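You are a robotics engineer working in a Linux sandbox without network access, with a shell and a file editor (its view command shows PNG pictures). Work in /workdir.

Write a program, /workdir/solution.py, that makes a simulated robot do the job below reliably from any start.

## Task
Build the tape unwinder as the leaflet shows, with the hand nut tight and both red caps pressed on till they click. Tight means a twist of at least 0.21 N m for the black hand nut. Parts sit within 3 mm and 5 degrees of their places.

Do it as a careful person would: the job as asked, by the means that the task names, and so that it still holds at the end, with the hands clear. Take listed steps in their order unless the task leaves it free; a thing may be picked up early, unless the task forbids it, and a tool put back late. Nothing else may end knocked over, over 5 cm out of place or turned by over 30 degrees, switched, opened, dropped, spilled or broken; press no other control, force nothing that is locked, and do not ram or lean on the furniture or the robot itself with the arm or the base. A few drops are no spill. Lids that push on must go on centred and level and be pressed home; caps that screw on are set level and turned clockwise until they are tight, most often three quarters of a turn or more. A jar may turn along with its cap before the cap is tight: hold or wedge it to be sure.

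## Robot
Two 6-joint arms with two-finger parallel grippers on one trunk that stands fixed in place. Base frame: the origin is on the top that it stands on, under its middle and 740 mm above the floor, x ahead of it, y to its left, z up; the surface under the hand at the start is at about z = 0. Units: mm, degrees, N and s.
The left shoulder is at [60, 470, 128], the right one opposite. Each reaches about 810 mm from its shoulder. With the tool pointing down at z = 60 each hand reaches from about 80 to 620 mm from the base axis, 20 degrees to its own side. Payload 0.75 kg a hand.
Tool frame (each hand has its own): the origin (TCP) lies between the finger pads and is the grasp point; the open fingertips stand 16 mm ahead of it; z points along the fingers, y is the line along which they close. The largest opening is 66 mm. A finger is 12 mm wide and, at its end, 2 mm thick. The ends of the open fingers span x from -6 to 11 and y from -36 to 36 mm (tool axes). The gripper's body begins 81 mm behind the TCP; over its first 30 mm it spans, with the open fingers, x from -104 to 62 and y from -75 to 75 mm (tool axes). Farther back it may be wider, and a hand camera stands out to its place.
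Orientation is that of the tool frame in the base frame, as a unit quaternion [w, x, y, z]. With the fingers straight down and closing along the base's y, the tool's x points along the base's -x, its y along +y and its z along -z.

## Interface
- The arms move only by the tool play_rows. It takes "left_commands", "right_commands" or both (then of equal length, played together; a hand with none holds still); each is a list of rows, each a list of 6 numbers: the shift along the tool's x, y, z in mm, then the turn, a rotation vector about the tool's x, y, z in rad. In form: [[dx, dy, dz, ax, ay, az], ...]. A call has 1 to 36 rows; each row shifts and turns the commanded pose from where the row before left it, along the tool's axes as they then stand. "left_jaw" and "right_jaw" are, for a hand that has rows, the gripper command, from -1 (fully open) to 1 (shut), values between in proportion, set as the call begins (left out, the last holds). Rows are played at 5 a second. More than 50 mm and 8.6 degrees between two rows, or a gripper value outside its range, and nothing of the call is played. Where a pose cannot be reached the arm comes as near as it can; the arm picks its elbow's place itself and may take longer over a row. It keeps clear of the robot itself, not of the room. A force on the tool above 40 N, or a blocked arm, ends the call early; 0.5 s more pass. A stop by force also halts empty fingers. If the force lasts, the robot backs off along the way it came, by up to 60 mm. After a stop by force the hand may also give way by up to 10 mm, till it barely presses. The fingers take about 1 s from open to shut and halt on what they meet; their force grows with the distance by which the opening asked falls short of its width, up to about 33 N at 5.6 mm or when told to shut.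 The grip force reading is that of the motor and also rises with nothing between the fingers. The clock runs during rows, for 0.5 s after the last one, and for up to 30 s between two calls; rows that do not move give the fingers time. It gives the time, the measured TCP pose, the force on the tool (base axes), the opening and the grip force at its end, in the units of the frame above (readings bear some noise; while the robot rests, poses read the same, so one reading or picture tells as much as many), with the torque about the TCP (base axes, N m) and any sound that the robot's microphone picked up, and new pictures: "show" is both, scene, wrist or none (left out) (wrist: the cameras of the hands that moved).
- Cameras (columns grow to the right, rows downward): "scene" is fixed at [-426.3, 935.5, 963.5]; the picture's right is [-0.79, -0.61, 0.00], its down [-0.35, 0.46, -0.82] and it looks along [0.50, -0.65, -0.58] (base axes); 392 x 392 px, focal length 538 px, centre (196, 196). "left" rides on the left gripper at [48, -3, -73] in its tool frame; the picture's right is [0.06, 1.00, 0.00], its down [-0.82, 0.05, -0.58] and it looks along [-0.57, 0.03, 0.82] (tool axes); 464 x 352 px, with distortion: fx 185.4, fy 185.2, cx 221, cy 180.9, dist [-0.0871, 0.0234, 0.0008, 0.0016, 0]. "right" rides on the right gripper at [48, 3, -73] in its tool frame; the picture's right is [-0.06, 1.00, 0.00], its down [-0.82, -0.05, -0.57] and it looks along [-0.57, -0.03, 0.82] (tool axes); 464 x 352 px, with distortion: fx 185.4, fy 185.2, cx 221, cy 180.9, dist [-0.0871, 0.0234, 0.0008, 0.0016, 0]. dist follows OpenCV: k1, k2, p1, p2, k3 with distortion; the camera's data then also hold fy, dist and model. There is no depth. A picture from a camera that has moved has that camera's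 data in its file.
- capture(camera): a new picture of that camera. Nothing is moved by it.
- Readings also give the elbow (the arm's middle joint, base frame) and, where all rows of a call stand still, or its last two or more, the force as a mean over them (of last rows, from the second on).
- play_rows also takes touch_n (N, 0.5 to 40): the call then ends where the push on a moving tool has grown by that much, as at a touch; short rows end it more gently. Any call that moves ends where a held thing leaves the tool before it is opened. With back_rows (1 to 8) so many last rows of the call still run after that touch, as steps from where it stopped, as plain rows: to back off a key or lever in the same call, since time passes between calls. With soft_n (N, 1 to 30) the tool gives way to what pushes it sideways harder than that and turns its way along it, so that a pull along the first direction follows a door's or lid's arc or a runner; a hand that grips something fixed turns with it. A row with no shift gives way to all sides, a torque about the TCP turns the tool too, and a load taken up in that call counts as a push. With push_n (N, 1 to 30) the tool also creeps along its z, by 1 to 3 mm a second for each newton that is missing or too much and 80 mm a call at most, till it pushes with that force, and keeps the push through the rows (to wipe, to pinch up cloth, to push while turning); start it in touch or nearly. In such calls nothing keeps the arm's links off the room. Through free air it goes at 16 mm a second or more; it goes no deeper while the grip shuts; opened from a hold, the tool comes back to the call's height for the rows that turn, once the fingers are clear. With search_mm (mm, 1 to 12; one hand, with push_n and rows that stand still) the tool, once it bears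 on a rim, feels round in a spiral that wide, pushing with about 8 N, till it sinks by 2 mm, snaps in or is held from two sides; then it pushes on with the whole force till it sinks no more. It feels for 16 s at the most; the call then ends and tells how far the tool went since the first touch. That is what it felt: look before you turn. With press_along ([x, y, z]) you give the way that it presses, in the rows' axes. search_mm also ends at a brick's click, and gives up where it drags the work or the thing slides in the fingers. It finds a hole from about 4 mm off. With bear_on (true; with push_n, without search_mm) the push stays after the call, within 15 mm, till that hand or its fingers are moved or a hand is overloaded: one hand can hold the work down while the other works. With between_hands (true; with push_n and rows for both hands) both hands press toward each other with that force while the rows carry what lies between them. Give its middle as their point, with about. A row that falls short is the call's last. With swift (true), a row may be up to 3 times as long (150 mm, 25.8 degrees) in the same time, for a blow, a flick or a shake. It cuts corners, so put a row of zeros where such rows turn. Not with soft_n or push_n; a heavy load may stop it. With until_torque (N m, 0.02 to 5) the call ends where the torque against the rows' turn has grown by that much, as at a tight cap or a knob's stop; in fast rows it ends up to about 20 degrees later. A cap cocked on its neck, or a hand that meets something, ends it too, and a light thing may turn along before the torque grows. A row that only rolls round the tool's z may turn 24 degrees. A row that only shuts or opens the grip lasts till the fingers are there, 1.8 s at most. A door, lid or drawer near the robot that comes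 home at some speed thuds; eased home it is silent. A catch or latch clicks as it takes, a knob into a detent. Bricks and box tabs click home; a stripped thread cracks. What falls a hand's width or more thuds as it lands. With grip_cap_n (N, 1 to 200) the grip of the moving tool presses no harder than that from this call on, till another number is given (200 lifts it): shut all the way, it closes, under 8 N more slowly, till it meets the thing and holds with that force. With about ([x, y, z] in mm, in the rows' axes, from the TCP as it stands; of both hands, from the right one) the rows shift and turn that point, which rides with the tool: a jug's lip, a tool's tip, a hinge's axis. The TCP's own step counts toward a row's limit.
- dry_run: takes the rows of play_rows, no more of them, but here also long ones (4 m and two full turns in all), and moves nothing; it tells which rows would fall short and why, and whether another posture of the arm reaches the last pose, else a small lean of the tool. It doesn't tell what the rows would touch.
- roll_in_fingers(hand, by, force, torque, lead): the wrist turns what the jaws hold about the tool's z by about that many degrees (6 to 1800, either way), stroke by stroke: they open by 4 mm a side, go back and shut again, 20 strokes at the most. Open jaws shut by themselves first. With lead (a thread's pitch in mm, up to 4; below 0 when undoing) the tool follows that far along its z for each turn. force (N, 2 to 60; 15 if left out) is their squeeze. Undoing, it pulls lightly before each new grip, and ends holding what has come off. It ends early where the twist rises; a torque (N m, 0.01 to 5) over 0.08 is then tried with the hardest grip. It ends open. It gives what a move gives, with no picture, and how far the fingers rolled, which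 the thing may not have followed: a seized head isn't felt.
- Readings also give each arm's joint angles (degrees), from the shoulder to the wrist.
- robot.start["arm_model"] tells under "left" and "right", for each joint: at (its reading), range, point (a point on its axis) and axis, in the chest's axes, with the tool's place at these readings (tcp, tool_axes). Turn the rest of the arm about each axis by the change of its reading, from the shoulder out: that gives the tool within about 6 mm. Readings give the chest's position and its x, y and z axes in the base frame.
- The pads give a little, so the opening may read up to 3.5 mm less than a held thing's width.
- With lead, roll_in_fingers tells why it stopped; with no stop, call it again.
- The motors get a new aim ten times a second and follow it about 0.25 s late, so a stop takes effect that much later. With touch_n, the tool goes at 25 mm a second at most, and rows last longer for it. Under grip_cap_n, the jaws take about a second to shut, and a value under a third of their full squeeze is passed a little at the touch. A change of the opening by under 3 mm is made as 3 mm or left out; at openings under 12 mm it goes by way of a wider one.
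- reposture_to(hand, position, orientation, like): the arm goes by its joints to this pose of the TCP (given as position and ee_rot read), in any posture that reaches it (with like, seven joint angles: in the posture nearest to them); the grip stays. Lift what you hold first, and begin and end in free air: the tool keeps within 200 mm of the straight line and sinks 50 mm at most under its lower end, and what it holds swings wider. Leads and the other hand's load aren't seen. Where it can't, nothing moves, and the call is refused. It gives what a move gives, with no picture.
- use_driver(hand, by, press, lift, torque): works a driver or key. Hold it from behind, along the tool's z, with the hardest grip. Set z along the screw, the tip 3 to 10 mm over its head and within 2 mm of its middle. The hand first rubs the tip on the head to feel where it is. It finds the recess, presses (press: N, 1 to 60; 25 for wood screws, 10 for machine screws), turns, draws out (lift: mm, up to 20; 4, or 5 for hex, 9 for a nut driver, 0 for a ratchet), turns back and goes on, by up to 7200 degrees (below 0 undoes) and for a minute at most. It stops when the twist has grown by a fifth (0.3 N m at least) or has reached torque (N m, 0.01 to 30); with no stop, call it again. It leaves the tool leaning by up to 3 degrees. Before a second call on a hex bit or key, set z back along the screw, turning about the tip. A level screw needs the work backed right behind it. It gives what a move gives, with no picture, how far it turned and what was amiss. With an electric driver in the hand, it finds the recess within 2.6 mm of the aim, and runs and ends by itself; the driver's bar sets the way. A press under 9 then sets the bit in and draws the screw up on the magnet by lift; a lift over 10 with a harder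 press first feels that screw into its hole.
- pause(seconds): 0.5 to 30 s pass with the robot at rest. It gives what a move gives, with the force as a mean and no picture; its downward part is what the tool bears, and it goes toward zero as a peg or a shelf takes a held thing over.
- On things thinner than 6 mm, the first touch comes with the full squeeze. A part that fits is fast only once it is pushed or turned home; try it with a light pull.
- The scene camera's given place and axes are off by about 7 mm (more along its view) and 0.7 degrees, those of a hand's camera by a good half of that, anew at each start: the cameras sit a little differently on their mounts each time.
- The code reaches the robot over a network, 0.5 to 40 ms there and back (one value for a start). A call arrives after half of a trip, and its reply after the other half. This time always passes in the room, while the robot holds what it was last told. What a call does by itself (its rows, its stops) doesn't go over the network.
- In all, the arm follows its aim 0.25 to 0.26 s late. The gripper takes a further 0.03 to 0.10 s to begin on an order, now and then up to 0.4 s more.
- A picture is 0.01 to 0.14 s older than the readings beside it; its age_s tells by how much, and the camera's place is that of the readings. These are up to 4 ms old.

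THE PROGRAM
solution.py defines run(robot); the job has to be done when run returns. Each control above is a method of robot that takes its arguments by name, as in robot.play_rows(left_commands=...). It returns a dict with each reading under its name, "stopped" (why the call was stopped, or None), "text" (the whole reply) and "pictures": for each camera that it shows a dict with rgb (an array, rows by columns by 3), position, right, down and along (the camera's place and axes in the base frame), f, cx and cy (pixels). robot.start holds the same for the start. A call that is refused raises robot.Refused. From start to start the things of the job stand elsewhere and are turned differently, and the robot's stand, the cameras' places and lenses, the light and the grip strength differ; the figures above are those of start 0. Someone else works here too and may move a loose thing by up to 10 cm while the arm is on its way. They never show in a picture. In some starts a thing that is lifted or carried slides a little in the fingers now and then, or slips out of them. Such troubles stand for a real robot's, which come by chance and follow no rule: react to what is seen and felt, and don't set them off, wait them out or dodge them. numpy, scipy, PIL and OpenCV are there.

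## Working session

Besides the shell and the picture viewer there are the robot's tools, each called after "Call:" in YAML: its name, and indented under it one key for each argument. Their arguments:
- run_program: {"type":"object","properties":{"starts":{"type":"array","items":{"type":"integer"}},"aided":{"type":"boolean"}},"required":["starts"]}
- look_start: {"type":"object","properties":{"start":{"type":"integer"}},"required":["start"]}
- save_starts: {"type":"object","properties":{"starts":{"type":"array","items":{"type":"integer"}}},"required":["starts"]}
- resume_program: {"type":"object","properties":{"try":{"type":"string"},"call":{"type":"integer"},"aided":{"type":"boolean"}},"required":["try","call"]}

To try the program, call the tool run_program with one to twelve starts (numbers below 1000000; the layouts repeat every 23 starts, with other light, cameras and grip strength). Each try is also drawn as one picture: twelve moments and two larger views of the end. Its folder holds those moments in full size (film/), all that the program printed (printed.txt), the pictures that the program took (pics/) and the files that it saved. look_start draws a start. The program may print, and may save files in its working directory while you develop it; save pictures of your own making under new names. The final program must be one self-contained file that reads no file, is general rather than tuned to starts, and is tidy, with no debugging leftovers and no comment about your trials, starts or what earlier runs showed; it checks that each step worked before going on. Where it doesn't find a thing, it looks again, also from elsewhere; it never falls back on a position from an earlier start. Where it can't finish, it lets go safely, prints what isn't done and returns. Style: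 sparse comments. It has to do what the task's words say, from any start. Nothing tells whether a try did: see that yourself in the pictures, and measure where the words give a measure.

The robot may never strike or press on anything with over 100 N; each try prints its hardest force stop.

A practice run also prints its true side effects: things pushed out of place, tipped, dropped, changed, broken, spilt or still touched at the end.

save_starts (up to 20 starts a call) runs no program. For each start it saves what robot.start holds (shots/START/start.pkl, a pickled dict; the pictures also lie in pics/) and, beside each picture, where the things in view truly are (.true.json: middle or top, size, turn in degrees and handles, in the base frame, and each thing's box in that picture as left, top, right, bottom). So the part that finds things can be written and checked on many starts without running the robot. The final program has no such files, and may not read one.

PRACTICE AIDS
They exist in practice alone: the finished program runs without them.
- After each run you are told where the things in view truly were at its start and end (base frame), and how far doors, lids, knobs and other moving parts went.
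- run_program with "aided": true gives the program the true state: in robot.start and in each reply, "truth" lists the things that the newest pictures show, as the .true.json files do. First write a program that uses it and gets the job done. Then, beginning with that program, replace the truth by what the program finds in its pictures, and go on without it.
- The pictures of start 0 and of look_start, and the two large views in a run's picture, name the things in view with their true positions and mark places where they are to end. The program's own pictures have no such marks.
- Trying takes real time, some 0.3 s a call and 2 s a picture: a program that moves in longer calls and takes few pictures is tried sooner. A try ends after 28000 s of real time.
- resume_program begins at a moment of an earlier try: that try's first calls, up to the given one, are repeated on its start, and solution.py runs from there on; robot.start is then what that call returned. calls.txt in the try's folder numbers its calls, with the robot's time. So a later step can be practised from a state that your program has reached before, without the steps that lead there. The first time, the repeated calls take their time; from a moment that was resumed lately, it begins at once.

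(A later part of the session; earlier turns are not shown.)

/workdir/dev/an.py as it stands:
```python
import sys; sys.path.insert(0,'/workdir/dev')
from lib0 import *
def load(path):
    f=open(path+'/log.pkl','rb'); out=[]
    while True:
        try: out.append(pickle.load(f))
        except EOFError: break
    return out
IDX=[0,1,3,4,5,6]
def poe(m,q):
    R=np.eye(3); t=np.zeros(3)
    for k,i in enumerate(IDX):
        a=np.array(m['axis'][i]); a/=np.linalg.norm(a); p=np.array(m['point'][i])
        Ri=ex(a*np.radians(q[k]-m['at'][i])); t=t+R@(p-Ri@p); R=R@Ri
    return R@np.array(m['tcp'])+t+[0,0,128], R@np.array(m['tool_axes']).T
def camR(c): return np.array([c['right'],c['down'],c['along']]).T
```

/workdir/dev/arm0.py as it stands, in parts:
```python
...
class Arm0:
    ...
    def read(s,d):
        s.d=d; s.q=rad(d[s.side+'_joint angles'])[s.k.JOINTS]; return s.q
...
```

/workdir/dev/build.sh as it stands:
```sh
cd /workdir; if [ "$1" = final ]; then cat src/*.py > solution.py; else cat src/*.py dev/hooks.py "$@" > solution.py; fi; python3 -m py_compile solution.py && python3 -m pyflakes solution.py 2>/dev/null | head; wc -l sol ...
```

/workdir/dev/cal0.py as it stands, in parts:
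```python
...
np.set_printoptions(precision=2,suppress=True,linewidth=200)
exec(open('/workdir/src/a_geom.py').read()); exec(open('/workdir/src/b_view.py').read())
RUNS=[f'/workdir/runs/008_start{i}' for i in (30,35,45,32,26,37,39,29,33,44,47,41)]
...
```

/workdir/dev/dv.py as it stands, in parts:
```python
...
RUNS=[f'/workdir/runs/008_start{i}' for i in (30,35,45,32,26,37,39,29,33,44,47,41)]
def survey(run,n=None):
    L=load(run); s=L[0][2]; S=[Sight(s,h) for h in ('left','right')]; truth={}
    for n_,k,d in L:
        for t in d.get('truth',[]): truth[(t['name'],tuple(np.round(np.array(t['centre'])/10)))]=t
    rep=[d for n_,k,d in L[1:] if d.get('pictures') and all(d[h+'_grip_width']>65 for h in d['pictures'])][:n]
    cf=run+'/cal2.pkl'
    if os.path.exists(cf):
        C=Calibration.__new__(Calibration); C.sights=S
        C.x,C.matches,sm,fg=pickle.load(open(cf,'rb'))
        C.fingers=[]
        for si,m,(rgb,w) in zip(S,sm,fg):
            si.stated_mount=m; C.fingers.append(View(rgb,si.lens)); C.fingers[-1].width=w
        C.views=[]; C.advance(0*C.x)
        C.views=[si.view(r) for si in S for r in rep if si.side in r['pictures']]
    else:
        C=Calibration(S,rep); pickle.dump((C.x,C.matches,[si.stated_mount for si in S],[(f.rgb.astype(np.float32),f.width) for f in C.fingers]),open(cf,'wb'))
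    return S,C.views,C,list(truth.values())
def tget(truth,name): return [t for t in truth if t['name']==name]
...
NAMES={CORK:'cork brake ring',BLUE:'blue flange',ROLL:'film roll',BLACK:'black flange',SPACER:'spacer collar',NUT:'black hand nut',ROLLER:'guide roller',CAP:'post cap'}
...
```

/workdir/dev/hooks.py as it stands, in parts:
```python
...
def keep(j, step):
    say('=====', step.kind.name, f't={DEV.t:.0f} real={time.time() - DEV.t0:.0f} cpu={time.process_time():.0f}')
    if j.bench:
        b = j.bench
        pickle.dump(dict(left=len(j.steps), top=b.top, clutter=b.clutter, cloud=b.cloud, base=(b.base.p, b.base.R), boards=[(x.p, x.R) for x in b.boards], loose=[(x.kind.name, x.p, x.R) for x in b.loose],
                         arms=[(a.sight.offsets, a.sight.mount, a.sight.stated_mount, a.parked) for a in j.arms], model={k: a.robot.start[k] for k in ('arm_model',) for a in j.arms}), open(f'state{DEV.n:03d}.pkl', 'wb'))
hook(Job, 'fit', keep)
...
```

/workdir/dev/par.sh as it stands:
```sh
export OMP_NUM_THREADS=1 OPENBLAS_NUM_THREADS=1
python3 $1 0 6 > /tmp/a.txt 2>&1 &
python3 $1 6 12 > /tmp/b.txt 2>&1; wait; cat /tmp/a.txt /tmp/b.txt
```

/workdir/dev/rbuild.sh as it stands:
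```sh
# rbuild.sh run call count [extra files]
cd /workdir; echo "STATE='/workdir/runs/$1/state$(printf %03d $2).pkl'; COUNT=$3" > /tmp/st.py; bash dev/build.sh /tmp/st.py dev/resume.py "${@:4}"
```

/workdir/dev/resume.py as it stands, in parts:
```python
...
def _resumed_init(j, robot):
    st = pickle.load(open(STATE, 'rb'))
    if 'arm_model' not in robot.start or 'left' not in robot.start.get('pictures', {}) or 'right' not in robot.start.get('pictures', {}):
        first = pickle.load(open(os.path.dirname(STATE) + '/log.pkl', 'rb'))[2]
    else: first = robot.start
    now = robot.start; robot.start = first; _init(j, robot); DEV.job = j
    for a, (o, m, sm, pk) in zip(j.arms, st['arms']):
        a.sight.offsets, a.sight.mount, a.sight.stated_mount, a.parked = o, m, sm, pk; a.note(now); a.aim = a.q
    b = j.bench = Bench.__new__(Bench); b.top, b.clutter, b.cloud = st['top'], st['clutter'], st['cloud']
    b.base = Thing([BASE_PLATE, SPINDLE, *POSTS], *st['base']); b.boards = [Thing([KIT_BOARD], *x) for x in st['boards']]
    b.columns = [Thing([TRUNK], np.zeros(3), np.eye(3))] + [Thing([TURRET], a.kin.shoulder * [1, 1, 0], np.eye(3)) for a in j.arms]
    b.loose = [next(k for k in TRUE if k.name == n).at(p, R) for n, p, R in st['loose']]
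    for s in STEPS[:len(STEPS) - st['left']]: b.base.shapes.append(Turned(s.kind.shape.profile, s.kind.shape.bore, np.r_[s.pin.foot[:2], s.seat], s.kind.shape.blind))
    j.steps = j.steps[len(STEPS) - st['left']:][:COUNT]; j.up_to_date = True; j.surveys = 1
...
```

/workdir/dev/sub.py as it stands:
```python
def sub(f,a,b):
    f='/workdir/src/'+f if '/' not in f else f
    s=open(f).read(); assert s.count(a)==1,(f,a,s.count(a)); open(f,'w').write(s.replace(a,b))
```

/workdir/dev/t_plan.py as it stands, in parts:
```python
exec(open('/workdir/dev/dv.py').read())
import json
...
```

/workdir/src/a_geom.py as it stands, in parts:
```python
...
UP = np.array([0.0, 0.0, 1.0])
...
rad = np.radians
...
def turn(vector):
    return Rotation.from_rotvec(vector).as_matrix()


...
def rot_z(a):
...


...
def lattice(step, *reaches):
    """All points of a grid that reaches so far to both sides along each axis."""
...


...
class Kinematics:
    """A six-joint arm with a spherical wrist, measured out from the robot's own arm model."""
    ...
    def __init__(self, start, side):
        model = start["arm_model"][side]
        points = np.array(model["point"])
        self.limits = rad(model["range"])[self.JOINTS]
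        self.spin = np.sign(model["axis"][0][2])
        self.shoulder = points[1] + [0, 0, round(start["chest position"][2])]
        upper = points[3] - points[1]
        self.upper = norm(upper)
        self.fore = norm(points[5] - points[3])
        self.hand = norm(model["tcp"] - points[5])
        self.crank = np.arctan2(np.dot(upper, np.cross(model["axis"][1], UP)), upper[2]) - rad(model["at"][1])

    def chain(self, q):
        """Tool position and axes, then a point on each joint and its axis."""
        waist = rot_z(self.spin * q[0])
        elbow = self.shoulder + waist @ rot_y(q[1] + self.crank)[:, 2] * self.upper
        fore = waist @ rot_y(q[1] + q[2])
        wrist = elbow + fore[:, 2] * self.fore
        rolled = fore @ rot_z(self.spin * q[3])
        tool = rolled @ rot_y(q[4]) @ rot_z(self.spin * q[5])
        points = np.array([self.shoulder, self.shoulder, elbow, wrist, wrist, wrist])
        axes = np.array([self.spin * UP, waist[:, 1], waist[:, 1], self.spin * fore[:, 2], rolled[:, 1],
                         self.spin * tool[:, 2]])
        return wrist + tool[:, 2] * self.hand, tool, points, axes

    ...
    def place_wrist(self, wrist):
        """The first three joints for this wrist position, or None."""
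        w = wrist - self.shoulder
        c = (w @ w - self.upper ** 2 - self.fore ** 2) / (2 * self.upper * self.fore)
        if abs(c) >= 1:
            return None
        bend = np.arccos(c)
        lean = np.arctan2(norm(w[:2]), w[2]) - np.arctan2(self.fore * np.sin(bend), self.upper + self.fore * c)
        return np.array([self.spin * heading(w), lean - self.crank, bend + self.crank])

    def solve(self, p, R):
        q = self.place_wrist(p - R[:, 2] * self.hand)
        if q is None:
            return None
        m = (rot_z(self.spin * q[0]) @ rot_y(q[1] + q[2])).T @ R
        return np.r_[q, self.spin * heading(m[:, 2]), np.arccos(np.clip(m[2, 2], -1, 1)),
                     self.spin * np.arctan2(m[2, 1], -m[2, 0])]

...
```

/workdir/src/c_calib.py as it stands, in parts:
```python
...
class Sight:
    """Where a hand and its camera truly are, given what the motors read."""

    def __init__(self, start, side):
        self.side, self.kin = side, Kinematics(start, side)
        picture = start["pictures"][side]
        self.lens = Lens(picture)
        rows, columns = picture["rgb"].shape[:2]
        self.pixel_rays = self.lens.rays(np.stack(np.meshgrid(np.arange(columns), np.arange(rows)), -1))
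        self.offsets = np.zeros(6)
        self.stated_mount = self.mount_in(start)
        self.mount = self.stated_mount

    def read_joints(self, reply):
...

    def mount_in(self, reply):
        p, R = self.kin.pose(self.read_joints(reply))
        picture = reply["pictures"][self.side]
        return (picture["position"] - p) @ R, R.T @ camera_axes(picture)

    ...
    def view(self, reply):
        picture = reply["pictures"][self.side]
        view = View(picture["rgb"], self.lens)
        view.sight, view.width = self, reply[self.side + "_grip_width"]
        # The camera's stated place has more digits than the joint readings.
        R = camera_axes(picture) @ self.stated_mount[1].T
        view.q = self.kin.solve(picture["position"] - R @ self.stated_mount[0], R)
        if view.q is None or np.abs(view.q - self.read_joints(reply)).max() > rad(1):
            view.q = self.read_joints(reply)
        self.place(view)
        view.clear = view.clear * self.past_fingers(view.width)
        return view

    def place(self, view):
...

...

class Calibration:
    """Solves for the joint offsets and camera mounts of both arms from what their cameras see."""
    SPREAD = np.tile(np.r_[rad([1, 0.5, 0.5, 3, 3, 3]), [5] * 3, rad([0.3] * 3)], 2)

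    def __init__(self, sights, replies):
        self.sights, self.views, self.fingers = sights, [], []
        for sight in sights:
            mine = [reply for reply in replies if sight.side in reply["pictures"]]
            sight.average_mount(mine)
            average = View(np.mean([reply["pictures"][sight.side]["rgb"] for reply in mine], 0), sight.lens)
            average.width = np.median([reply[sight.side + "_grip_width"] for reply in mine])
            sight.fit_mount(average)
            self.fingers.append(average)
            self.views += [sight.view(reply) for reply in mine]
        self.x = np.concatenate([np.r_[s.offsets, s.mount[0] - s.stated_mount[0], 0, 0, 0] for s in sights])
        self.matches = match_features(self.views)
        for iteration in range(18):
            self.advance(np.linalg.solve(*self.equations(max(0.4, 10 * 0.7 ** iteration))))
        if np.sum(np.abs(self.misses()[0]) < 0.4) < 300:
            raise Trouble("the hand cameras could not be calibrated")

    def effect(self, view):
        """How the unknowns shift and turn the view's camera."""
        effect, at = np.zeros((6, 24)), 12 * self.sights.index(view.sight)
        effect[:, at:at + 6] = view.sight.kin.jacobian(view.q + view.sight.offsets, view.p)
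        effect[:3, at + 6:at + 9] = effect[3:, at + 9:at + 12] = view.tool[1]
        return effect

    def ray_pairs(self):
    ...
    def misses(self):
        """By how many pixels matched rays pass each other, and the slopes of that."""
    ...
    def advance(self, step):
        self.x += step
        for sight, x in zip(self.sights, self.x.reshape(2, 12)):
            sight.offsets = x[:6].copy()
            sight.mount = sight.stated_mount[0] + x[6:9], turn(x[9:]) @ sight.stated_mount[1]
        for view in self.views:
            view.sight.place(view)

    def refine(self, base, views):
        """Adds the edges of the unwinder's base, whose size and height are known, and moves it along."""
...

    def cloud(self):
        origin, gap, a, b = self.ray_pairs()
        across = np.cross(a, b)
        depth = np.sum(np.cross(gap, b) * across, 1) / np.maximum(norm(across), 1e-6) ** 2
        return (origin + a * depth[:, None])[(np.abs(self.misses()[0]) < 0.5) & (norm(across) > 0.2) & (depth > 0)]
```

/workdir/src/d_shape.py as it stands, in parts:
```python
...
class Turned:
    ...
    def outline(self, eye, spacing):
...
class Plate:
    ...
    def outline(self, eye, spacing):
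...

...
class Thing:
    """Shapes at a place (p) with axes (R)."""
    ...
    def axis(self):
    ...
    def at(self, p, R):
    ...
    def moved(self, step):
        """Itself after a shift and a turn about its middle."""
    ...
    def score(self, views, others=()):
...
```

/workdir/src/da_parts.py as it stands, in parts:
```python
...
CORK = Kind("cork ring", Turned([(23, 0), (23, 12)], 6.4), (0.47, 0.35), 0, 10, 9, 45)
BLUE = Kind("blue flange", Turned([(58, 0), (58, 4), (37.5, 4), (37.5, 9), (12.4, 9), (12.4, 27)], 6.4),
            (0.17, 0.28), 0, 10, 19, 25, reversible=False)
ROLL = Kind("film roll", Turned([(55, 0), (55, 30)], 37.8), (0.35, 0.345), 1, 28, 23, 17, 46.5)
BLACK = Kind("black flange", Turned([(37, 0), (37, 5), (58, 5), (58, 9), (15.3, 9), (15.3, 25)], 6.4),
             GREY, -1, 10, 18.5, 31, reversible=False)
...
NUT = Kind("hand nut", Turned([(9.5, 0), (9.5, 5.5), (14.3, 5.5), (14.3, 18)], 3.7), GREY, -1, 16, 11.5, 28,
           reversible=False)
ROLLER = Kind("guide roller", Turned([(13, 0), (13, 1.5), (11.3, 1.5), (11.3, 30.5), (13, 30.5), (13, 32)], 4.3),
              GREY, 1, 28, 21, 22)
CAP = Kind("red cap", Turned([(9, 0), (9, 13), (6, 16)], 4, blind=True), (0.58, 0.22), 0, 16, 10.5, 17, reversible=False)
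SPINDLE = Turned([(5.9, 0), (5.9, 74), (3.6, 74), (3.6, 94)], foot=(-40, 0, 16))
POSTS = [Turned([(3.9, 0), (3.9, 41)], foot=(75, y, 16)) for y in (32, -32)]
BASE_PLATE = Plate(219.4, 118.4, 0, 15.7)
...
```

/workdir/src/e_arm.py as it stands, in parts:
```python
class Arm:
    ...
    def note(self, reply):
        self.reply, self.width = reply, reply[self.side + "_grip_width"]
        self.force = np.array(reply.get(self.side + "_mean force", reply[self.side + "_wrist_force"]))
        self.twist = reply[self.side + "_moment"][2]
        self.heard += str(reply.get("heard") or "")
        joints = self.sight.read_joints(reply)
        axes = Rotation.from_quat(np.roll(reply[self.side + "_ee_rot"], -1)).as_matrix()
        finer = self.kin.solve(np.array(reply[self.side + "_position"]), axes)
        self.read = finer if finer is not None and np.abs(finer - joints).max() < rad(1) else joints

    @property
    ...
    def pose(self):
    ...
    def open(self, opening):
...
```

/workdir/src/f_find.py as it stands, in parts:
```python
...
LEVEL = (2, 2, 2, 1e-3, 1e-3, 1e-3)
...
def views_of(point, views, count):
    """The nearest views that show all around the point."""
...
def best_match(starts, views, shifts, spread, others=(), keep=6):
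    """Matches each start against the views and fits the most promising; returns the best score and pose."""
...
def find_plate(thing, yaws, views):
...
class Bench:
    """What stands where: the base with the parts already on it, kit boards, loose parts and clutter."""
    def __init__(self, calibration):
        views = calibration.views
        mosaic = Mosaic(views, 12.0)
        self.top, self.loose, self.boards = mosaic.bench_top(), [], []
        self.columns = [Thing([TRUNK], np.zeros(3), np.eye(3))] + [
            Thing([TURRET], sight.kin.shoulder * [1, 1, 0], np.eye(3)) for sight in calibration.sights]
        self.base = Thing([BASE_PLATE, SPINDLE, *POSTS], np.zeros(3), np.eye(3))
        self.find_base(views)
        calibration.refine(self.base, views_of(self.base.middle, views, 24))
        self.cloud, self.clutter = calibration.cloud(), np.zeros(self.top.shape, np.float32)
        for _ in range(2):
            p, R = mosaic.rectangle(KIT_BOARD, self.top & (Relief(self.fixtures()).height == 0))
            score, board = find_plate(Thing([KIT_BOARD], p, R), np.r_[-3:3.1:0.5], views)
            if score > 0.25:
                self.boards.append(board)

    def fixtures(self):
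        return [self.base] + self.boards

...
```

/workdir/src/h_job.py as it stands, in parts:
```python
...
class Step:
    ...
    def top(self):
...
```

View /tmp/m.png

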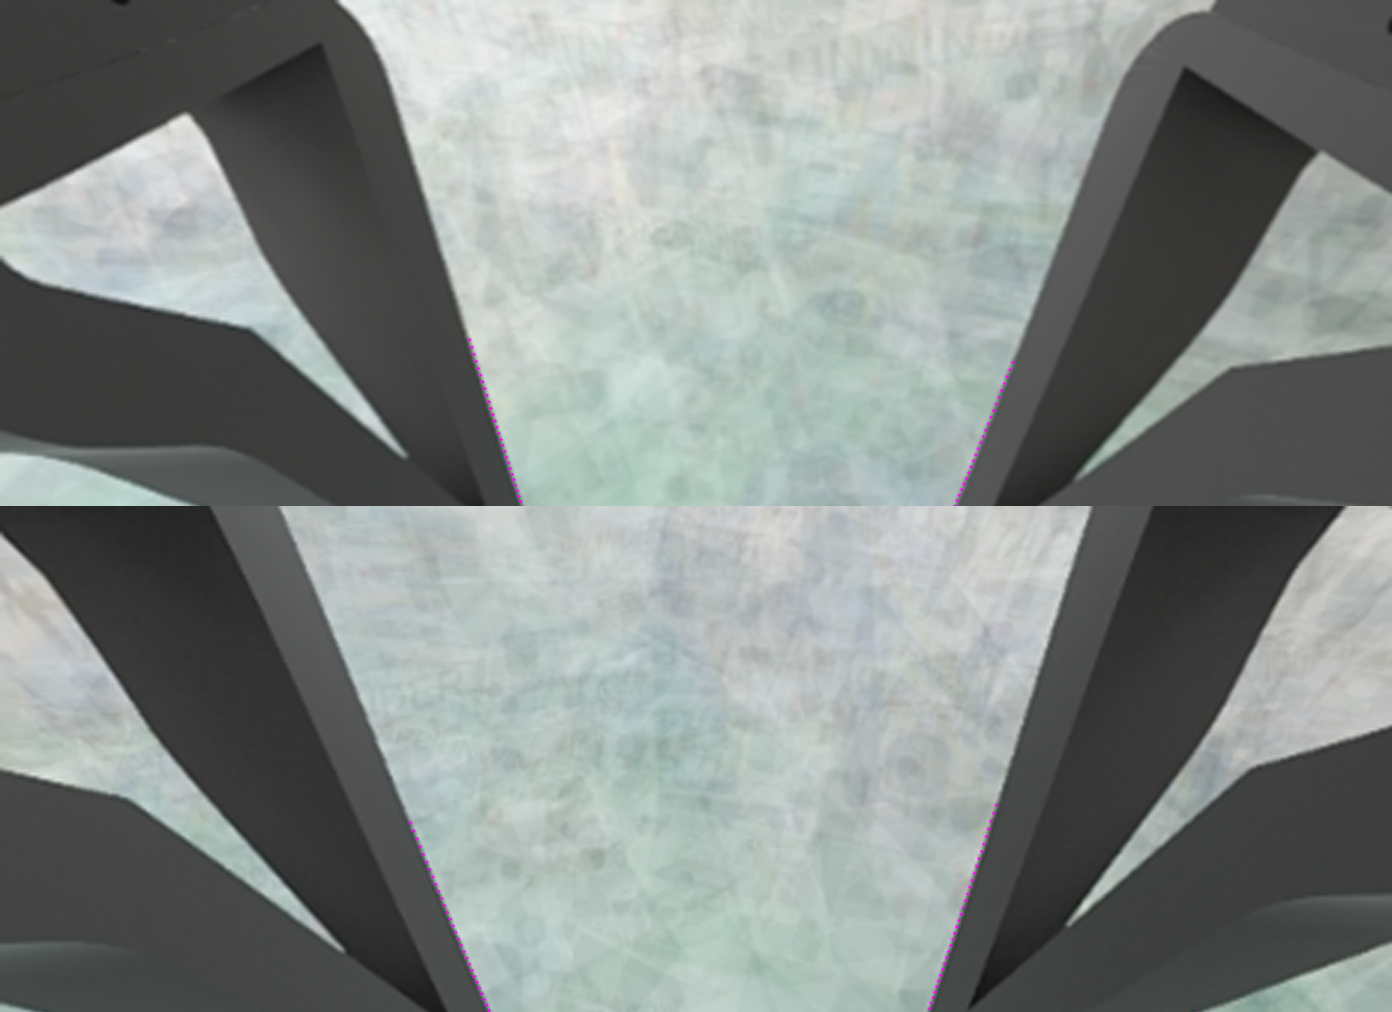

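```bash
cd /workdir; cat > /tmp/a.py <<'E'
exec(open('/workdir/dev/dv.py').read())
np.set_printoptions(precision=2)
for W in (1,0.1,0.01):
    S,V,C,truth=survey('/workdir/runs/016_start49',32)
    b=Bench.__new__(Bench); b.base=Thing([BASE_PLATE,SPINDLE,*POSTS],[263.02,-3.2,0],rot_z(rad(-100.6)))
    vs=views_of(b.base.middle,V,24)
    m0=Calibration.misses
    C.misses=lambda: (lambda m,s:(m,s))(*m0(C))
    eq=C.equations
    def equations(tol):
        miss, slopes = C.misses()
        weight = 1 / (1 + (miss / tol) ** 2) ** 2 / (1.5 * tol) ** 2*(1-W)
        H,g=eq(tol); return H-slopes.T @ (slopes * weight[:, None]), g+slopes.T @ (weight * miss)
    C.equations=equations
    for k in range(3):
        C.refine(b.base,vs)
        print(W,b.base.p,np.array([b.base.score([v]) for v in vs]),np.sum(np.abs(C.misses()[0])<0.4))
    print(np.degrees(C.x.reshape(2,12)[:,:6]).ravel(),C.x.reshape(2,12)[:,6:9].ravel(),np.degrees(C.x.reshape(2,12)[:,9:]).ravel())
    for kind in (CORK,BLUE,ROLL,BLACK,NUT,ROLLER,CAP):
        for t in tget(truth,NAMES[kind]):
            p=kind.at(np.array(t['centre'])-UP*kind.shape.height/2,np.eye(3)); near=views_of(p.middle,V,6)
            sc,q=best_match([p],near,lattice(1.,6,6,6),LEVEL); print(q.p-p.p,round(sc,2),end=' ')
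    print()
print([V.index(v) for v in vs])
E
python3 /tmp/a.py
```

```text
1 [262.35  -3.48   0.  ] [0.63 0.66 0.3  0.67 0.54 0.52 0.5  0.61 0.55 0.68 0.57] 3321
1 [262.39  -3.56   0.  ] [0.63 0.65 0.31 0.67 0.55 0.53 0.5  0.61 0.55 0.68 0.56] 3310
1 [262.39  -3.56   0.  ] [0.63 0.65 0.31 0.67 0.55 0.52 0.5  0.61 0.55 0.68 0.56] 3309
[-1.57 -0.05 -0.25  4.33  0.39 -2.98  0.87  0.43  0.04 -2.24 -0.69 -1.59] [-2.58  1.7   4.16 -3.3  -2.27  9.62] [ 0.31 -0.71  0.24  0.06  0.31 -0.48]
[-1.19 -1.79  3.18] 0.66 [ 3.28 -2.26 -9.05] 0.34 [ 4.69  6.25 -0.68] 0.13 [ 3.33 -6.03  1.4 ] 0.12 [-3.83  1.2  -5.82] 0.11 [ 2.42 -1.07 -4.11] 0.11 [-1.04 -4.83 -6.31] 0.11 [ 1.37 -5.98  1.21] 0.1 [-3.99 -2.04  4.92] 0.09 [-5.03  2.81 -0.25] 0.09 [-6.49  6.57  5.87] 0.09 [ 3.82 -6.18 -1.61] 0.07 [ 3.69 -5.88 -5.01] 0.08 [ 3.44 -5.64 -5.42] 0.09 [ 3.62 -5.98 -6.39] 0.1 [6.12 5.73 3.97] 0.15 [ 3.95 -6.15  4.08] 0.12 [ 3.95 -6.15  5.08] 0.12 [-6.27 -0.99  5.95] 0.16 [5.69 6.25 4.32] 0.13 [ 0.44 -2.73 -1.58] 0.7 [-1.23 -1.81  1.47] 0.75 [ 1.33 -1.   -3.64] 0.67 [ 0.83 -0.26 -1.2 ] 0.69 [ 1.39  0.29 -1.52] 0.72 [ 1.43 -0.58 -1.13] 0.72 [ 0.99 -0.54 -2.46] 0.58 [ 1.86 -0.65 -2.68] 0.61 
0.1 [261.51  -3.79   0.  ] [0.63 0.65 0.48 0.67 0.6  0.55 0.55 0.6  0.57 0.68 0.55] 2390
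0.1 [261.83  -4.19   0.  ] [0.63 0.65 0.55 0.67 0.6  0.55 0.57 0.6  0.57 0.67 0.54] 2189
0.1 [262.01  -4.35   0.  ] [0.63 0.64 0.56 0.67 0.6  0.55 0.57 0.6  0.57 0.67 0.54] 2135
[-1.49 -0.32 -0.48  4.37  0.68 -3.01  0.9   0.37  0.17 -2.24 -0.72 -1.59] [-2.98  1.27  4.09 -3.31 -2.19  9.57] [ 0.09 -0.38  0.13  0.1   0.33 -0.45]
[-1.5  -1.4   3.73] 0.65 [ 2.34 -2.41 -7.95] 0.37 [-2.64  5.56  6.28] 0.13 [-5.15 -2.96  5.88] 0.11 [ 3.97 -5.91 -2.08] 0.12 [ 2.52 -1.98 -2.95] 0.12 [ 0.87 -6.25 -6.39] 0.11 [ 1.79 -6.37  2.23] 0.11 [-4.18  4.66 -5.87] 0.09 [-5.62  1.95 -0.56] 0.08 [-5.97  6.22  6.33] 0.08 [ 3.11 -6.14 -1.92] 0.08 [ 3.35 -6.04  0.31] 0.08 [ 3.24 -6.01 -4.71] 0.1 [ 3.23 -5.3  -6.7 ] 0.12 [-6.54  6.08  2.14] 0.16 [ 4.95  2.64 -0.71] 0.1 [4.95 2.64 0.29] 0.1 [-5.29  3.91  3.2 ] 0.15 [1.33 5.13 4.9 ] 0.13 [ 0.   -2.06  0.12] 0.66 [-2.41 -1.92  3.4 ] 0.69 [ 0.64 -1.23 -3.62] 0.69 [ 0.33 -0.95 -0.96] 0.71 [ 0.91  0.03 -1.91] 0.68 [ 0.96 -1.11 -1.29] 0.71 [ 0.13 -0.78 -2.21] 0.57 [ 1.08 -0.98 -1.8 ] 0.6 
0.01 [261.5  -4.1   0. ] [0.63 0.65 0.51 0.67 0.59 0.56 0.57 0.6  0.57 0.67 0.55] 2128
0.01 [261.88  -4.5    0.  ] [0.63 0.64 0.57 0.67 0.59 0.56 0.58 0.6  0.57 0.67 0.54] 1991
0.01 [262.06  -4.66   0.  ] [0.62 0.64 0.58 0.67 0.59 0.56 0.58 0.6  0.57 0.67 0.54] 1960
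[-1.51 -0.35 -0.5   4.4   0.68 -3.05  0.9   0.39  0.16 -2.25 -0.7  -1.59] [-3.01  1.25  4.07 -3.32 -2.16  9.54] [ 0.07 -0.36  0.12  0.12  0.34 -0.44]
[-1.29 -1.46  3.63] 0.63 [ 2.43 -2.48 -7.94] 0.37 [-1.3   6.31  5.78] 0.13 [-4.94 -2.89  5.73] 0.11 [ 1.98 -4.24  0.47] 0.11 [ 2.67 -2.18 -2.84] 0.12 [ 0.91 -6.19 -6.43] 0.11 [ 1.03 -6.31  2.78] 0.11 [-4.1   4.18 -5.75] 0.09 [-5.59  1.75 -0.72] 0.09 [-5.27  6.42  6.11] 0.08 [ 3.25 -5.69  1.6 ] 0.07 [ 3.31 -6.23  4.38] 0.08 [ 3.38 -6.17 -2.05] 0.1 [ 3.35 -6.1  -6.2 ] 0.12 [-6.14  6.26  1.1 ] 0.17 [ 6.15 -6.08  5.12] 0.11 [4.91 2.51 0.31] 0.1 [-6.05  4.93  3.13] 0.16 [1.74 5.6  4.22] 0.13 [ 0.11 -2.15  0.5 ] 0.66 [-2.35 -1.92  3.63] 0.67 [ 0.53 -1.39 -3.55] 0.69 [ 0.35 -1.15 -0.9 ] 0.71 [ 0.91 -0.19 -2.06] 0.67 [ 0.94 -1.33 -1.36] 0.69 [ 0.   -0.97 -2.16] 0.56 [ 0.96 -1.14 -1.51] 0.6 
[19, 31, 15, 25, 9, 10, 2, 18, 24, 16, 0]
```

```bash
cd /workdir; cat > /tmp/a.py <<'E'
exec(open('/workdir/dev/dv.py').read())
np.set_printoptions(precision=2)
def refine(self, base, views):
    for reach in (4, 4, 3, 3, 2, 2, 1.5, 1.5, 1.5):
        H, g = (np.pad(term, (0, 6)) for term in self.equations(0.4))
        for view in views:
            view.sight.place(view)
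            edge_H, edge_g = view.equations(*base.outline(view), base.middle, reach)
            e=self.effect(view); e[:3]+=np.cross(e[3:].T,base.middle-view.p).T
            effect = np.c_[-e, np.eye(6)]
            H += effect.T @ edge_H @ effect
            g += effect.T @ edge_g
        step = np.linalg.solve(H + 1e-6 * np.eye(30), g)
        self.advance(step[:24]); base=base.moved(step[24:])
    return base
RR=RUNS+[f'/workdir/runs/016_start{r}' for r in (49,53,58,68)]
for run in RR[int(sys.argv[1])*8//6:int(sys.argv[2])*8//6]:
    S,V,C,truth=survey(run,32); t0=load(run); first={}
    for n_,k,d in t0[:33]:
        for t in d.get('truth',[]): first[(t['name'],tuple(t['centre']))]=t
    truth=list(first.values()); t=tget(truth,'unwinder base')[0]
    base=Thing([BASE_PLATE,SPINDLE,*POSTS],np.r_[t['centre'][:2],0],rot_z(rad(t['yaw'])))
    base=find_plate(base,np.r_[-1:1.1:.5],V)[1]
    vs=views_of(base.middle,V,24); n0=np.sum(np.abs(C.misses()[0])<0.4)
    base=refine(C,base,vs); P=[];E=[]
    for kind in (CORK,ROLL,BLACK,NUT,ROLLER,CAP):
        for t in tget(truth,NAMES[kind]):
            if t['tilt']>1: continue
            p=kind.at(np.array(t['centre'])-UP*kind.shape.height/2,np.eye(3)); near=views_of(p.middle,V,6)
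            sc,q=best_match([p],near,lattice(1.,6,6,6),LEVEL)
            if sc>.5: P.append(p.p); E.append(q.p-p.p)
    P=np.array(P);E=np.array(E); c=np.linalg.lstsq(np.c_[P[:,:2]-base.p[:2],np.ones(len(P))],E[:,2],rcond=None)
    print(run[-7:],n0,np.sum(np.abs(C.misses()[0])<0.4),'z',base.p[2].round(1),'axis',np.degrees(base.axis[:2]),'min/mean score',np.array([min(base.score([v]) for v in vs),base.score(vs)]),'parts plane',-np.degrees(c[0][:2]),c[0][2].round(1),'res',np.sqrt(c[1]/len(P)))
E
bash dev/par.sh /tmp/a.py
```

```text
Traceback (most recent call last):
  File "/tmp/a.py", line 24, in <module>
    vs=views_of(base.middle,V,24); n0=np.sum(np.abs(C.misses()[0])<0.4)
                                                    ~~~~~~~~^^
  File "/workdir/src/c_calib.py", line 157, in misses
    _, gap, a, b = self.ray_pairs()
                   ~~~~~~~~~~~~~~^^
  File "/workdir/src/c_calib.py", line 152, in ray_pairs
    return (places[first], places[second] - places[first],
                           ~~~~~~^^^^^^^^
IndexError: index 32 is out of bounds for axis 0 with size 32
Traceback (most recent call last):
  File "/tmp/a.py", line 24, in <module>
    vs=views_of(base.middle,V,24); n0=np.sum(np.abs(C.misses()[0])<0.4)
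                                                    ~~~~~~~~^^
  File "/workdir/src/c_calib.py", line 157, in misses
    _, gap, a, b = self.ray_pairs()
                   ~~~~~~~~~~~~~~^^
  File "/workdir/src/c_calib.py", line 152, in ray_pairs
    return (places[first], places[second] - places[first],
                           ~~~~~~^^^^^^^^
IndexError: index 32 is out of bounds for axis 0 with size 32
```

```bash
cd /workdir; sed -i 's/S,V,C,truth=survey(run,32)/S,V,C,truth=survey(run,None if "008_" in run else 32)/' /tmp/a.py; bash dev/par.sh /tmp/a.py
```

```text
start30 4343 4330 z 0.7 axis [-0.02  0.22] min/mean score [0.5  0.65] parts plane [ 0.13 -0.02] 0.2 res [0.55]
start35 4107 3985 z 0.0 axis [-0.01  0.21] min/mean score [0.48 0.61] parts plane [0.29 0.05] 0.3 res [0.31]
start45 3983 3974 z 0.5 axis [0.04 0.06] min/mean score [0.5  0.64] parts plane [-0.1  -0.16] 0.7 res [0.1]
start32 3355 3321 z -0.7 axis [-0.06  0.26] min/mean score [0.54 0.66] parts plane [-0.05 -0.01] -0.5 res [0.58]
start26 2974 2893 z 0.1 axis [ 0.25 -0.43] min/mean score [0.46 0.63] parts plane [ 0.37 -0.43] 0.2 res [0.54]
start37 3713 3686 z 0.2 axis [-0.07  0.08] min/mean score [0.47 0.62] parts plane [-0.09 -0.14] -0.4 res [0.59]
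start39 3824 3808 z -2.3 axis [0.28 0.4 ] min/mean score [0.5  0.63] parts plane [0.22 0.14] -2.1 res [0.21]
start29 3566 3544 z -0.2 axis [0.09 0.09] min/mean score [0.43 0.59] parts plane [ 0.04 -0.09] -0.5 res [0.52]
start33 4289 4287 z -0.5 axis [-0.1   0.24] min/mean score [0.49 0.61] parts plane [-0.25  0.02] -0.6 res [0.45]
start44 4089 4062 z -1.4 axis [0.19 0.24] min/mean score [0.57 0.66] parts plane [0.21 0.08] -1.3 res [0.33]
start47 3744 3723 z 0.5 axis [-0.37  0.28] min/mean score [0.51 0.63] parts plane [-0.33  0.07] 0.6 res [0.53]
start41 2387 2331 z -1.8 axis [ 0.13 -0.06] min/mean score [0.48 0.65] parts plane [ 0.19 -0.17] -1.6 res [0.43]
start49 3386 3295 z 0.2 axis [ 0.24 -0.41] min/mean score [0.36 0.61] parts plane [ 0.13 -0.33] -0.4 res [0.48]
start53 3603 3595 z 0.2 axis [-0.14  0.17] min/mean score [0.5  0.62] parts plane [0.09 0.05] -0.5 res [0.58]
start58 3359 3283 z 0.3 axis [0.02 0.18] min/mean score [0.49 0.64] parts plane [0.08 0.11] 0.2 res [0.24]
start68 3006 2961 z 0.4 axis [-0.01 -0.03] min/mean score [0.53 0.66] parts plane [-0.1  -0.15] 0.6 res [0.14]
```

```bash
cd /workdir; python3 - <<'E'
exec(open('dev/sub.py').read())
sub('a_geom.py','''        self.shoulder = points[1] + [0, 0, round(start["chest position"][2])]
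''','''        self.shoulder, self.stand = points[1] + [0, 0, round(start["chest position"][2])], np.eye(3)
''')
sub('a_geom.py','waist = rot_z(self.spin * q[0])','waist = self.stand @ rot_z(self.spin * q[0])')
sub('a_geom.py','''np.array([self.spin * UP, waist[:, 1], waist[:, 1], self.spin * fore[:, 2], rolled[:, 1],
                         self.spin * tool[:, 2]])''','''np.array([self.spin * waist[:, 2], waist[:, 1], waist[:, 1], self.spin * fore[:, 2], rolled[:, 1],
                         self.spin * tool[:, 2]])''')
sub('a_geom.py','w = wrist - self.shoulder\n','w = (wrist - self.shoulder) @ self.stand\n')
sub('a_geom.py','m = (rot_z(self.spin * q[0])','m = (self.stand @ rot_z(self.spin * q[0])')
sub('c_calib.py','''    """Where a hand and its camera truly are, given what the motors read."""''','''    """Where a hand and its camera truly are over the bench, given what the motors read."""''')
sub('c_calib.py','''self.side, self.kin = side, Kinematics(start, side)''','''self.side, self.kin, self.stated_kin = side, Kinematics(start, side), Kinematics(start, side)''')
sub('c_calib.py','''    def mount_in(self, reply):
        p, R = self.kin.pose(self.read_joints(reply))''','''    def finer_joints(self, reply, p, R):
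        """Stated poses have more digits than the joint readings."""
        joints, finer = self.read_joints(reply), self.stated_kin.solve(np.asarray(p), R)
        return finer if finer is not None and np.abs(finer - joints).max() < rad(1) else joints

    def mount_in(self, reply):
        p, R = self.stated_kin.pose(self.read_joints(reply))''')
sub('c_calib.py','''        # The camera's stated place has more digits than the joint readings.
''','')
sub('c_calib.py','''        view.q = self.kin.solve(picture["position"] - R @ self.stated_mount[0], R)
        if view.q is None or np.abs(view.q - self.read_joints(reply)).max() > rad(1):
            view.q = self.read_joints(reply)
''','''        view.q = self.finer_joints(reply, picture["position"] - R @ self.stated_mount[0], R)
''')
sub('e_arm.py','''        joints = self.sight.read_joints(reply)
''','')
sub('e_arm.py','''        finer = self.kin.solve(np.array(reply[self.side + "_position"]), axes)
        self.read = finer if finer is not None and np.abs(finer - joints).max() < rad(1) else joints
''','''        self.read = self.sight.finer_joints(reply, reply[self.side + "_position"], axes)
''')
sub('c_calib.py','''    """Solves for the joint offsets and camera mounts of both arms from what their cameras see."""
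    SPREAD = np.tile(np.r_[rad([1, 0.5, 0.5, 3, 3, 3]), [5] * 3, rad([0.3] * 3)], 2)''','''    """Solves for the joint offsets and camera mounts of both arms, and for how the robot stands on the bench."""
    SPREAD = np.r_[np.tile(np.r_[rad([1, 0.5, 0.5, 3, 3, 3]), [5] * 3, rad([0.3] * 3)], 2), 2, rad([0.4, 0.4])]''')
sub('c_calib.py','''        self.x = np.concatenate([np.r_[s.offsets, s.mount[0] - s.stated_mount[0], 0, 0, 0] for s in sights])
''','''        self.x = np.zeros(len(self.SPREAD))
        self.x[6:9], self.x[18:21] = (sight.mount[0] - sight.stated_mount[0] for sight in sights)
        self.advance(0)
''')
sub('c_calib.py','''np.zeros((6, 24)), 12''','''np.zeros((6, len(self.x))), 12''')
sub('c_calib.py','''view.tool[1]
        return effect''','''view.tool[1]
        effect[:, 24:] = slides(view.p)[:, 2:5]
        return effect''')
sub('c_calib.py','''        for sight, x in zip(self.sights, self.x.reshape(2, 12)):
            sight.offsets = x[:6].copy()
''','''        for sight, x in zip(self.sights, self.x[:24].reshape(2, 12)):
            sight.kin.stand = turn([*self.x[25:], 0])
            sight.kin.shoulder = sight.kin.stand @ sight.stated_kin.shoulder + UP * self.x[24]
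            sight.offsets = x[:6].copy()
''')
s=open('src/c_calib.py').read(); a=s.index('    def refine('); b=s.index('    def cloud(')
s=s[:a]+'''    def refine(self, plates):
        """Adds the edges of plates whose size and height are known, and slides these along."""
        views, count = [views_of(plate.middle, self.views, 16) for plate in plates], len(self.x)
        for reach in (4, 4, 3, 3, 2, 2, 1.5, 1.5, 1.5):
            H, g = (np.pad(term, (0, 3 * len(plates))) for term in self.equations(0.4))
            for i, plate in enumerate(plates):
                for view in views[i]:
                    edge_H, edge_g = view.equations(*plate.outline(view), view.p, reach)
                    effect = np.pad(-self.effect(view), ((0, 0), (0, 3 * len(plates))))
                    effect[:, count + 3 * i:count + 3 * i + 3] = slides(view.p - plate.p)[:, [0, 1, 5]]
                    H += effect.T @ edge_H @ effect
                    g += effect.T @ edge_g
            step = np.linalg.solve(H + 1e-6 * np.eye(len(g)), g)
            self.advance(step[:count])
            for plate, (x, y, yaw) in zip(plates, step[count:].reshape(-1, 3)):
                plate.p, plate.R = plate.p + [x, y, 0], rot_z(yaw) @ plate.R

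'''+s[b:]
s=s.replace('''class Calibration:''','''def slides(lever):
    """How a shift and a turn about some pivot shift and turn a point at this lever from it."""
    return np.block([[np.eye(3), np.cross(np.eye(3), lever).T], [np.zeros((3, 3)), np.eye(3)]])


class Calibration:''')
open('src/c_calib.py','w').write(s)
sub('f_find.py','''        calibration.refine(self.base, views_of(self.base.middle, views, 24))
        self.cloud, self.clutter = calibration.cloud(), np.zeros(self.top.shape, np.float32)
''','''        calibration.refine([self.base])
''')
sub('f_find.py','''                self.boards.append(board)
''','''                self.boards.append(board)
        calibration.refine(self.fixtures())
        self.cloud, self.clutter = calibration.cloud(), np.zeros(self.top.shape, np.float32)
''')
sub('dev/dv.py',"C.fingers=[]\n","C.fingers=[]; C.x=np.r_[C.x,0,0,0][:27]\n")
sub('dev/dv.py',"def survey(run,n=None):\n","RR=RUNS+[f'/workdir/runs/016_start{r}' for r in (49,53,58,68)]\ndef mine(L=None):\n    L=L or RR; h=(len(L)+1)//2\n    return L[:h] if sys.argv[1]=='0' else L[h:]\ndef survey(run,n=None):\n    n=None if '008_' in run else 32\n")
sub('dev/dv.py',"    for n_,k,d in L:\n","    for n_,k,d in (L[:35] if n else L):\n")
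sub('dev/hooks.py',"a.sight.stated_mount, a.parked)","a.sight.stated_mount, (a.parked, a.kin.stand, a.kin.shoulder))")
sub('dev/resume.py',"a.sight.offsets, a.sight.mount, a.sight.stated_mount, a.parked = o, m, sm, pk; a.note","a.sight.offsets, a.sight.mount, a.sight.stated_mount = o, m, sm\n        if isinstance(pk, tuple): a.parked, a.kin.stand, a.kin.shoulder = pk\n        else: a.parked = pk\n        a.note")
E
cat > dev/t_cal.py <<'E'
exec(open('/workdir/dev/dv.py').read())
np.set_printoptions(precision=2)
for run in mine():
    S,V,C,truth=survey(run); n0=np.sum(np.abs(C.misses()[0])<0.4)
    B=Bench(C); base=B.base; vs=views_of(base.middle,V,24); P=[];E=[]
    for kind in (CORK,ROLL,BLACK,NUT,ROLLER,CAP):
        for t in tget(truth,NAMES[kind]):
            if t['tilt']>1: continue
            p=kind.at(np.array(t['centre'])-UP*kind.shape.height/2,np.eye(3)); near=views_of(p.middle,V,6)
            sc,q=best_match([p],near,lattice(1.,6,6,6),LEVEL)
            if sc>.5: P.append(p.p); E.append(q.p-p.p)
    P=np.array(P);E=np.array(E); c=np.linalg.lstsq(np.c_[P[:,:2]-base.p[:2],np.ones(len(P))],E[:,2],rcond=None)
    print(run[-7:],n0,np.sum(np.abs(C.misses()[0])<0.4),'stand',C.x[24].round(1),np.degrees(C.x[25:]),'base',np.array([min(base.score([v]) for v in vs),base.score(vs)]),'boards',np.array([b.score(views_of(b.p,V,12)) for b in B.boards]),'parts plane',-np.degrees(c[0][:2]),c[0][2].round(1),'res',np.sqrt(c[1]/len(P)),'max',np.abs(E[:,2]).max().round(1))
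E
bash dev/par.sh dev/t_cal.py
```

```text
start30 4343 4326 stand -1.1 [-0.02 -0.26] base [0.49 0.64] boards [0.63 0.62] parts plane [-0.07  0.03] -0.1 res [0.45] max 0.8
start35 4107 3985 stand -0.6 [-0.15 -0.06] base [0.48 0.6 ] boards [0.57 0.53] parts plane [-0.1   0.23] 0.2 res [0.16] max 2.0
start45 3983 3968 stand -1.5 [-0.16 -0.31] base [0.49 0.64] boards [0.54 0.5 ] parts plane [-0.34  0.07] 0.4 res [0.07] max 2.3
start32 3355 3289 stand -0.1 [-0.01 -0.13] base [0.52 0.65] boards [0.65 0.57] parts plane [-0.2   0.01] 0.4 res [0.55] max 1.3
start26 2974 2837 stand -1.9 [-0.57 -0.55] base [0.53 0.63] boards [0.64 0.49] parts plane [-0.21  0.13] 0.6 res [0.43] max 2.9
start37 3713 3675 stand 0.1 [-0.08 -0.23] base [0.47 0.62] boards [0.46 0.51] parts plane [-0.29 -0.05] -0.1 res [0.38] max 1.3
start39 3824 3771 stand -0.1 [ 0.31 -0.54] base [0.48 0.62] boards [0.55 0.61] parts plane [-0.27 -0.12] 0.4 res [0.34] max 1.3
start29 3566 3527 stand -0.4 [-0.1  -0.44] base [0.43 0.58] boards [0.44 0.56] parts plane [-0.47  0.02] 0.5 res [0.5] max 1.7
start33 4289 4278 stand 0.1 [ 0.14 -0.14] base [0.49 0.6 ] boards [0.47 0.42] parts plane [-0.44 -0.12] -0.1 res [0.44] max 2.1
start44 4089 4058 stand 0.6 [ 0.06 -0.2 ] base [0.55 0.66] boards [0.49 0.57] parts plane [0.01 0.02] 0.3 res [0.28] max 0.8
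start47 3744 3714 stand 0.4 [0.26 0.2 ] base [0.51 0.63] boards [0.47 0.53] parts plane [-0.13 -0.19] 0.3 res [0.6] max 3.0
start41 2387 2345 stand 1.4 [-0.26 -0.28] base [0.44 0.64] boards [0.71 0.59] parts plane [-0.04  0.12] 0.6 res [0.36] max 1.8
start49 3386 3271 stand -2.7 [-0.54 -0.6 ] base [0.41 0.6 ] boards [0.62 0.47] parts plane [-0.48  0.22] -0.2 res [0.47] max 3.1
start53 3603 3552 stand -0.4 [ 0.03 -0.23] base [0.45 0.61] boards [0.67 0.62] parts plane [-0.02  0.12] -0.2 res [0.37] max 1.0
start58 3359 3285 stand -0.8 [-0.11 -0.09] base [0.47 0.63] boards [0.6  0.57] parts plane [-0.47  0.2 ] -0.0 res [0.] max 1.6
start68 3006 2966 stand 0.1 [-0.19 -0.12] base [0.52 0.66] boards [0.52 0.57] parts plane [-0.12  0.14] 0.4 res [0.1] max 1.6
```

```bash
cd /workdir; cat > /tmp/a.py <<'E'
exec(open('/workdir/dev/dv.py').read())
np.set_printoptions(precision=2)
for run in mine(RR[::2]):
    S,V,C,truth=survey(run); B=Bench(C); o=[]
    for plate in B.fixtures():
        # per edge: shift outward and up
        H=np.zeros((4,2,2));g=np.zeros((4,2)); sh=plate.shapes[0]
        for v in views_of(plate.middle,V,16):
            P,T=plate.outline(v); l=(P-plate.p)@plate.R
            for e,(ax,sg) in enumerate(((0,1),(0,-1),(1,1),(1,-1))):
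                m=(np.abs(l[:,ax]*sg-sh.high[ax])<.01)
                h,gg=v.equations(P[m],T[m],plate.p,1.5); J=np.zeros((6,2)); J[:3,0]=plate.R[:,ax]*sg; J[2,1]=1
                H[e]+=J.T@h@J; g[e]+=J.T@gg
        dirs=[plate.R[:,ax]*sg for ax,sg in ((0,1),(0,-1),(1,1),(1,-1))]
        order=[int(np.argmax([d@w for d in dirs])) for w in ([1,0,0],[-1,0,0],[0,1,0],[0,-1,0])]
        o.append(np.array([np.linalg.solve(H[e]+np.eye(2),g[e]) for e in order]).ravel())
    print(run[-7:],*o)
E
bash dev/par.sh /tmp/a.py
```

```text
start30 [-0.15  0.43 -0.08 -0.29 -0.16  0.2  -0.12 -0.12] [-0.1   0.08 -0.22  0.57 -0.03 -0.45 -0.58  0.46] [-0.38  0.43 -0.02  0.16 -0.35  0.14 -0.06 -0.3 ]
start45 [-0.33  0.54 -0.26 -0.57  0.03 -0.46 -0.26  0.14] [-0.23  0.19 -0.08  0.77  0.05 -0.53 -0.43  0.04] [-0.35  0.25  0.01  0.08  0.07 -0.5  -0.03  0.14]
start26 [-0.01  0.06 -0.11 -0.15 -0.13 -0.17 -0.33 -0.04] [-0.29  0.24 -0.23  0.17 -0.12 -0.3  -0.28  0.11] [ 0.01 -0.09 -0.05 -0.15 -0.06 -0.03 -0.1   0.11]
start39 [-0.13  0.35 -0.21 -0.52 -0.1  -0.3  -0.16 -0.07] [-0.13 -0.05 -0.22  0.02  0.2  -0.27  0.13 -0.07] [-0.96  0.75 -0.05  0.21 -0.2   0.08 -0.08 -0.02]
start33 [-0.04 -0.12 -0.11 -0.36 -0.14 -0.11 -0.17  0.01] [-0.11  0.1  -0.18  0.67  0.09 -0.16  0.14 -0.75] [-0.45  0.26 -0.11  0.43 -0.14  0.11 -0.09  0.08]
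start47 [-0.14  0.25 -0.07 -0.11  0.08 -0.32 -0.1  -0.19] [-0.04  0.02  0.04  0.23  0.07 -0.24  0.02 -0.06] [-0.28  0.71  0.23  0.36 -0.19  0.07 -0.08 -0.04]
start49 [ 0.14 -0.07 -0.11 -0.23 -0.02 -0.16 -0.48  0.14] [-0.62  0.24 -0.13  0.07  0.04 -0.02  0.12 -0.1 ] [ 0.02 -0.07 -0.02 -0.06  0.05 -0.29  0.   -0.04]
start58 [-0.09 -0.07 -0.12 -0.08  0.19 -0.28 -0.26  0.06] [-0.18  0.21 -0.03 -0.24 -0.1  -0.18 -0.05  0.09] [-0.34 -0.13 -0.02  0.11  0.21 -0.22  0.12 -0.23]
```

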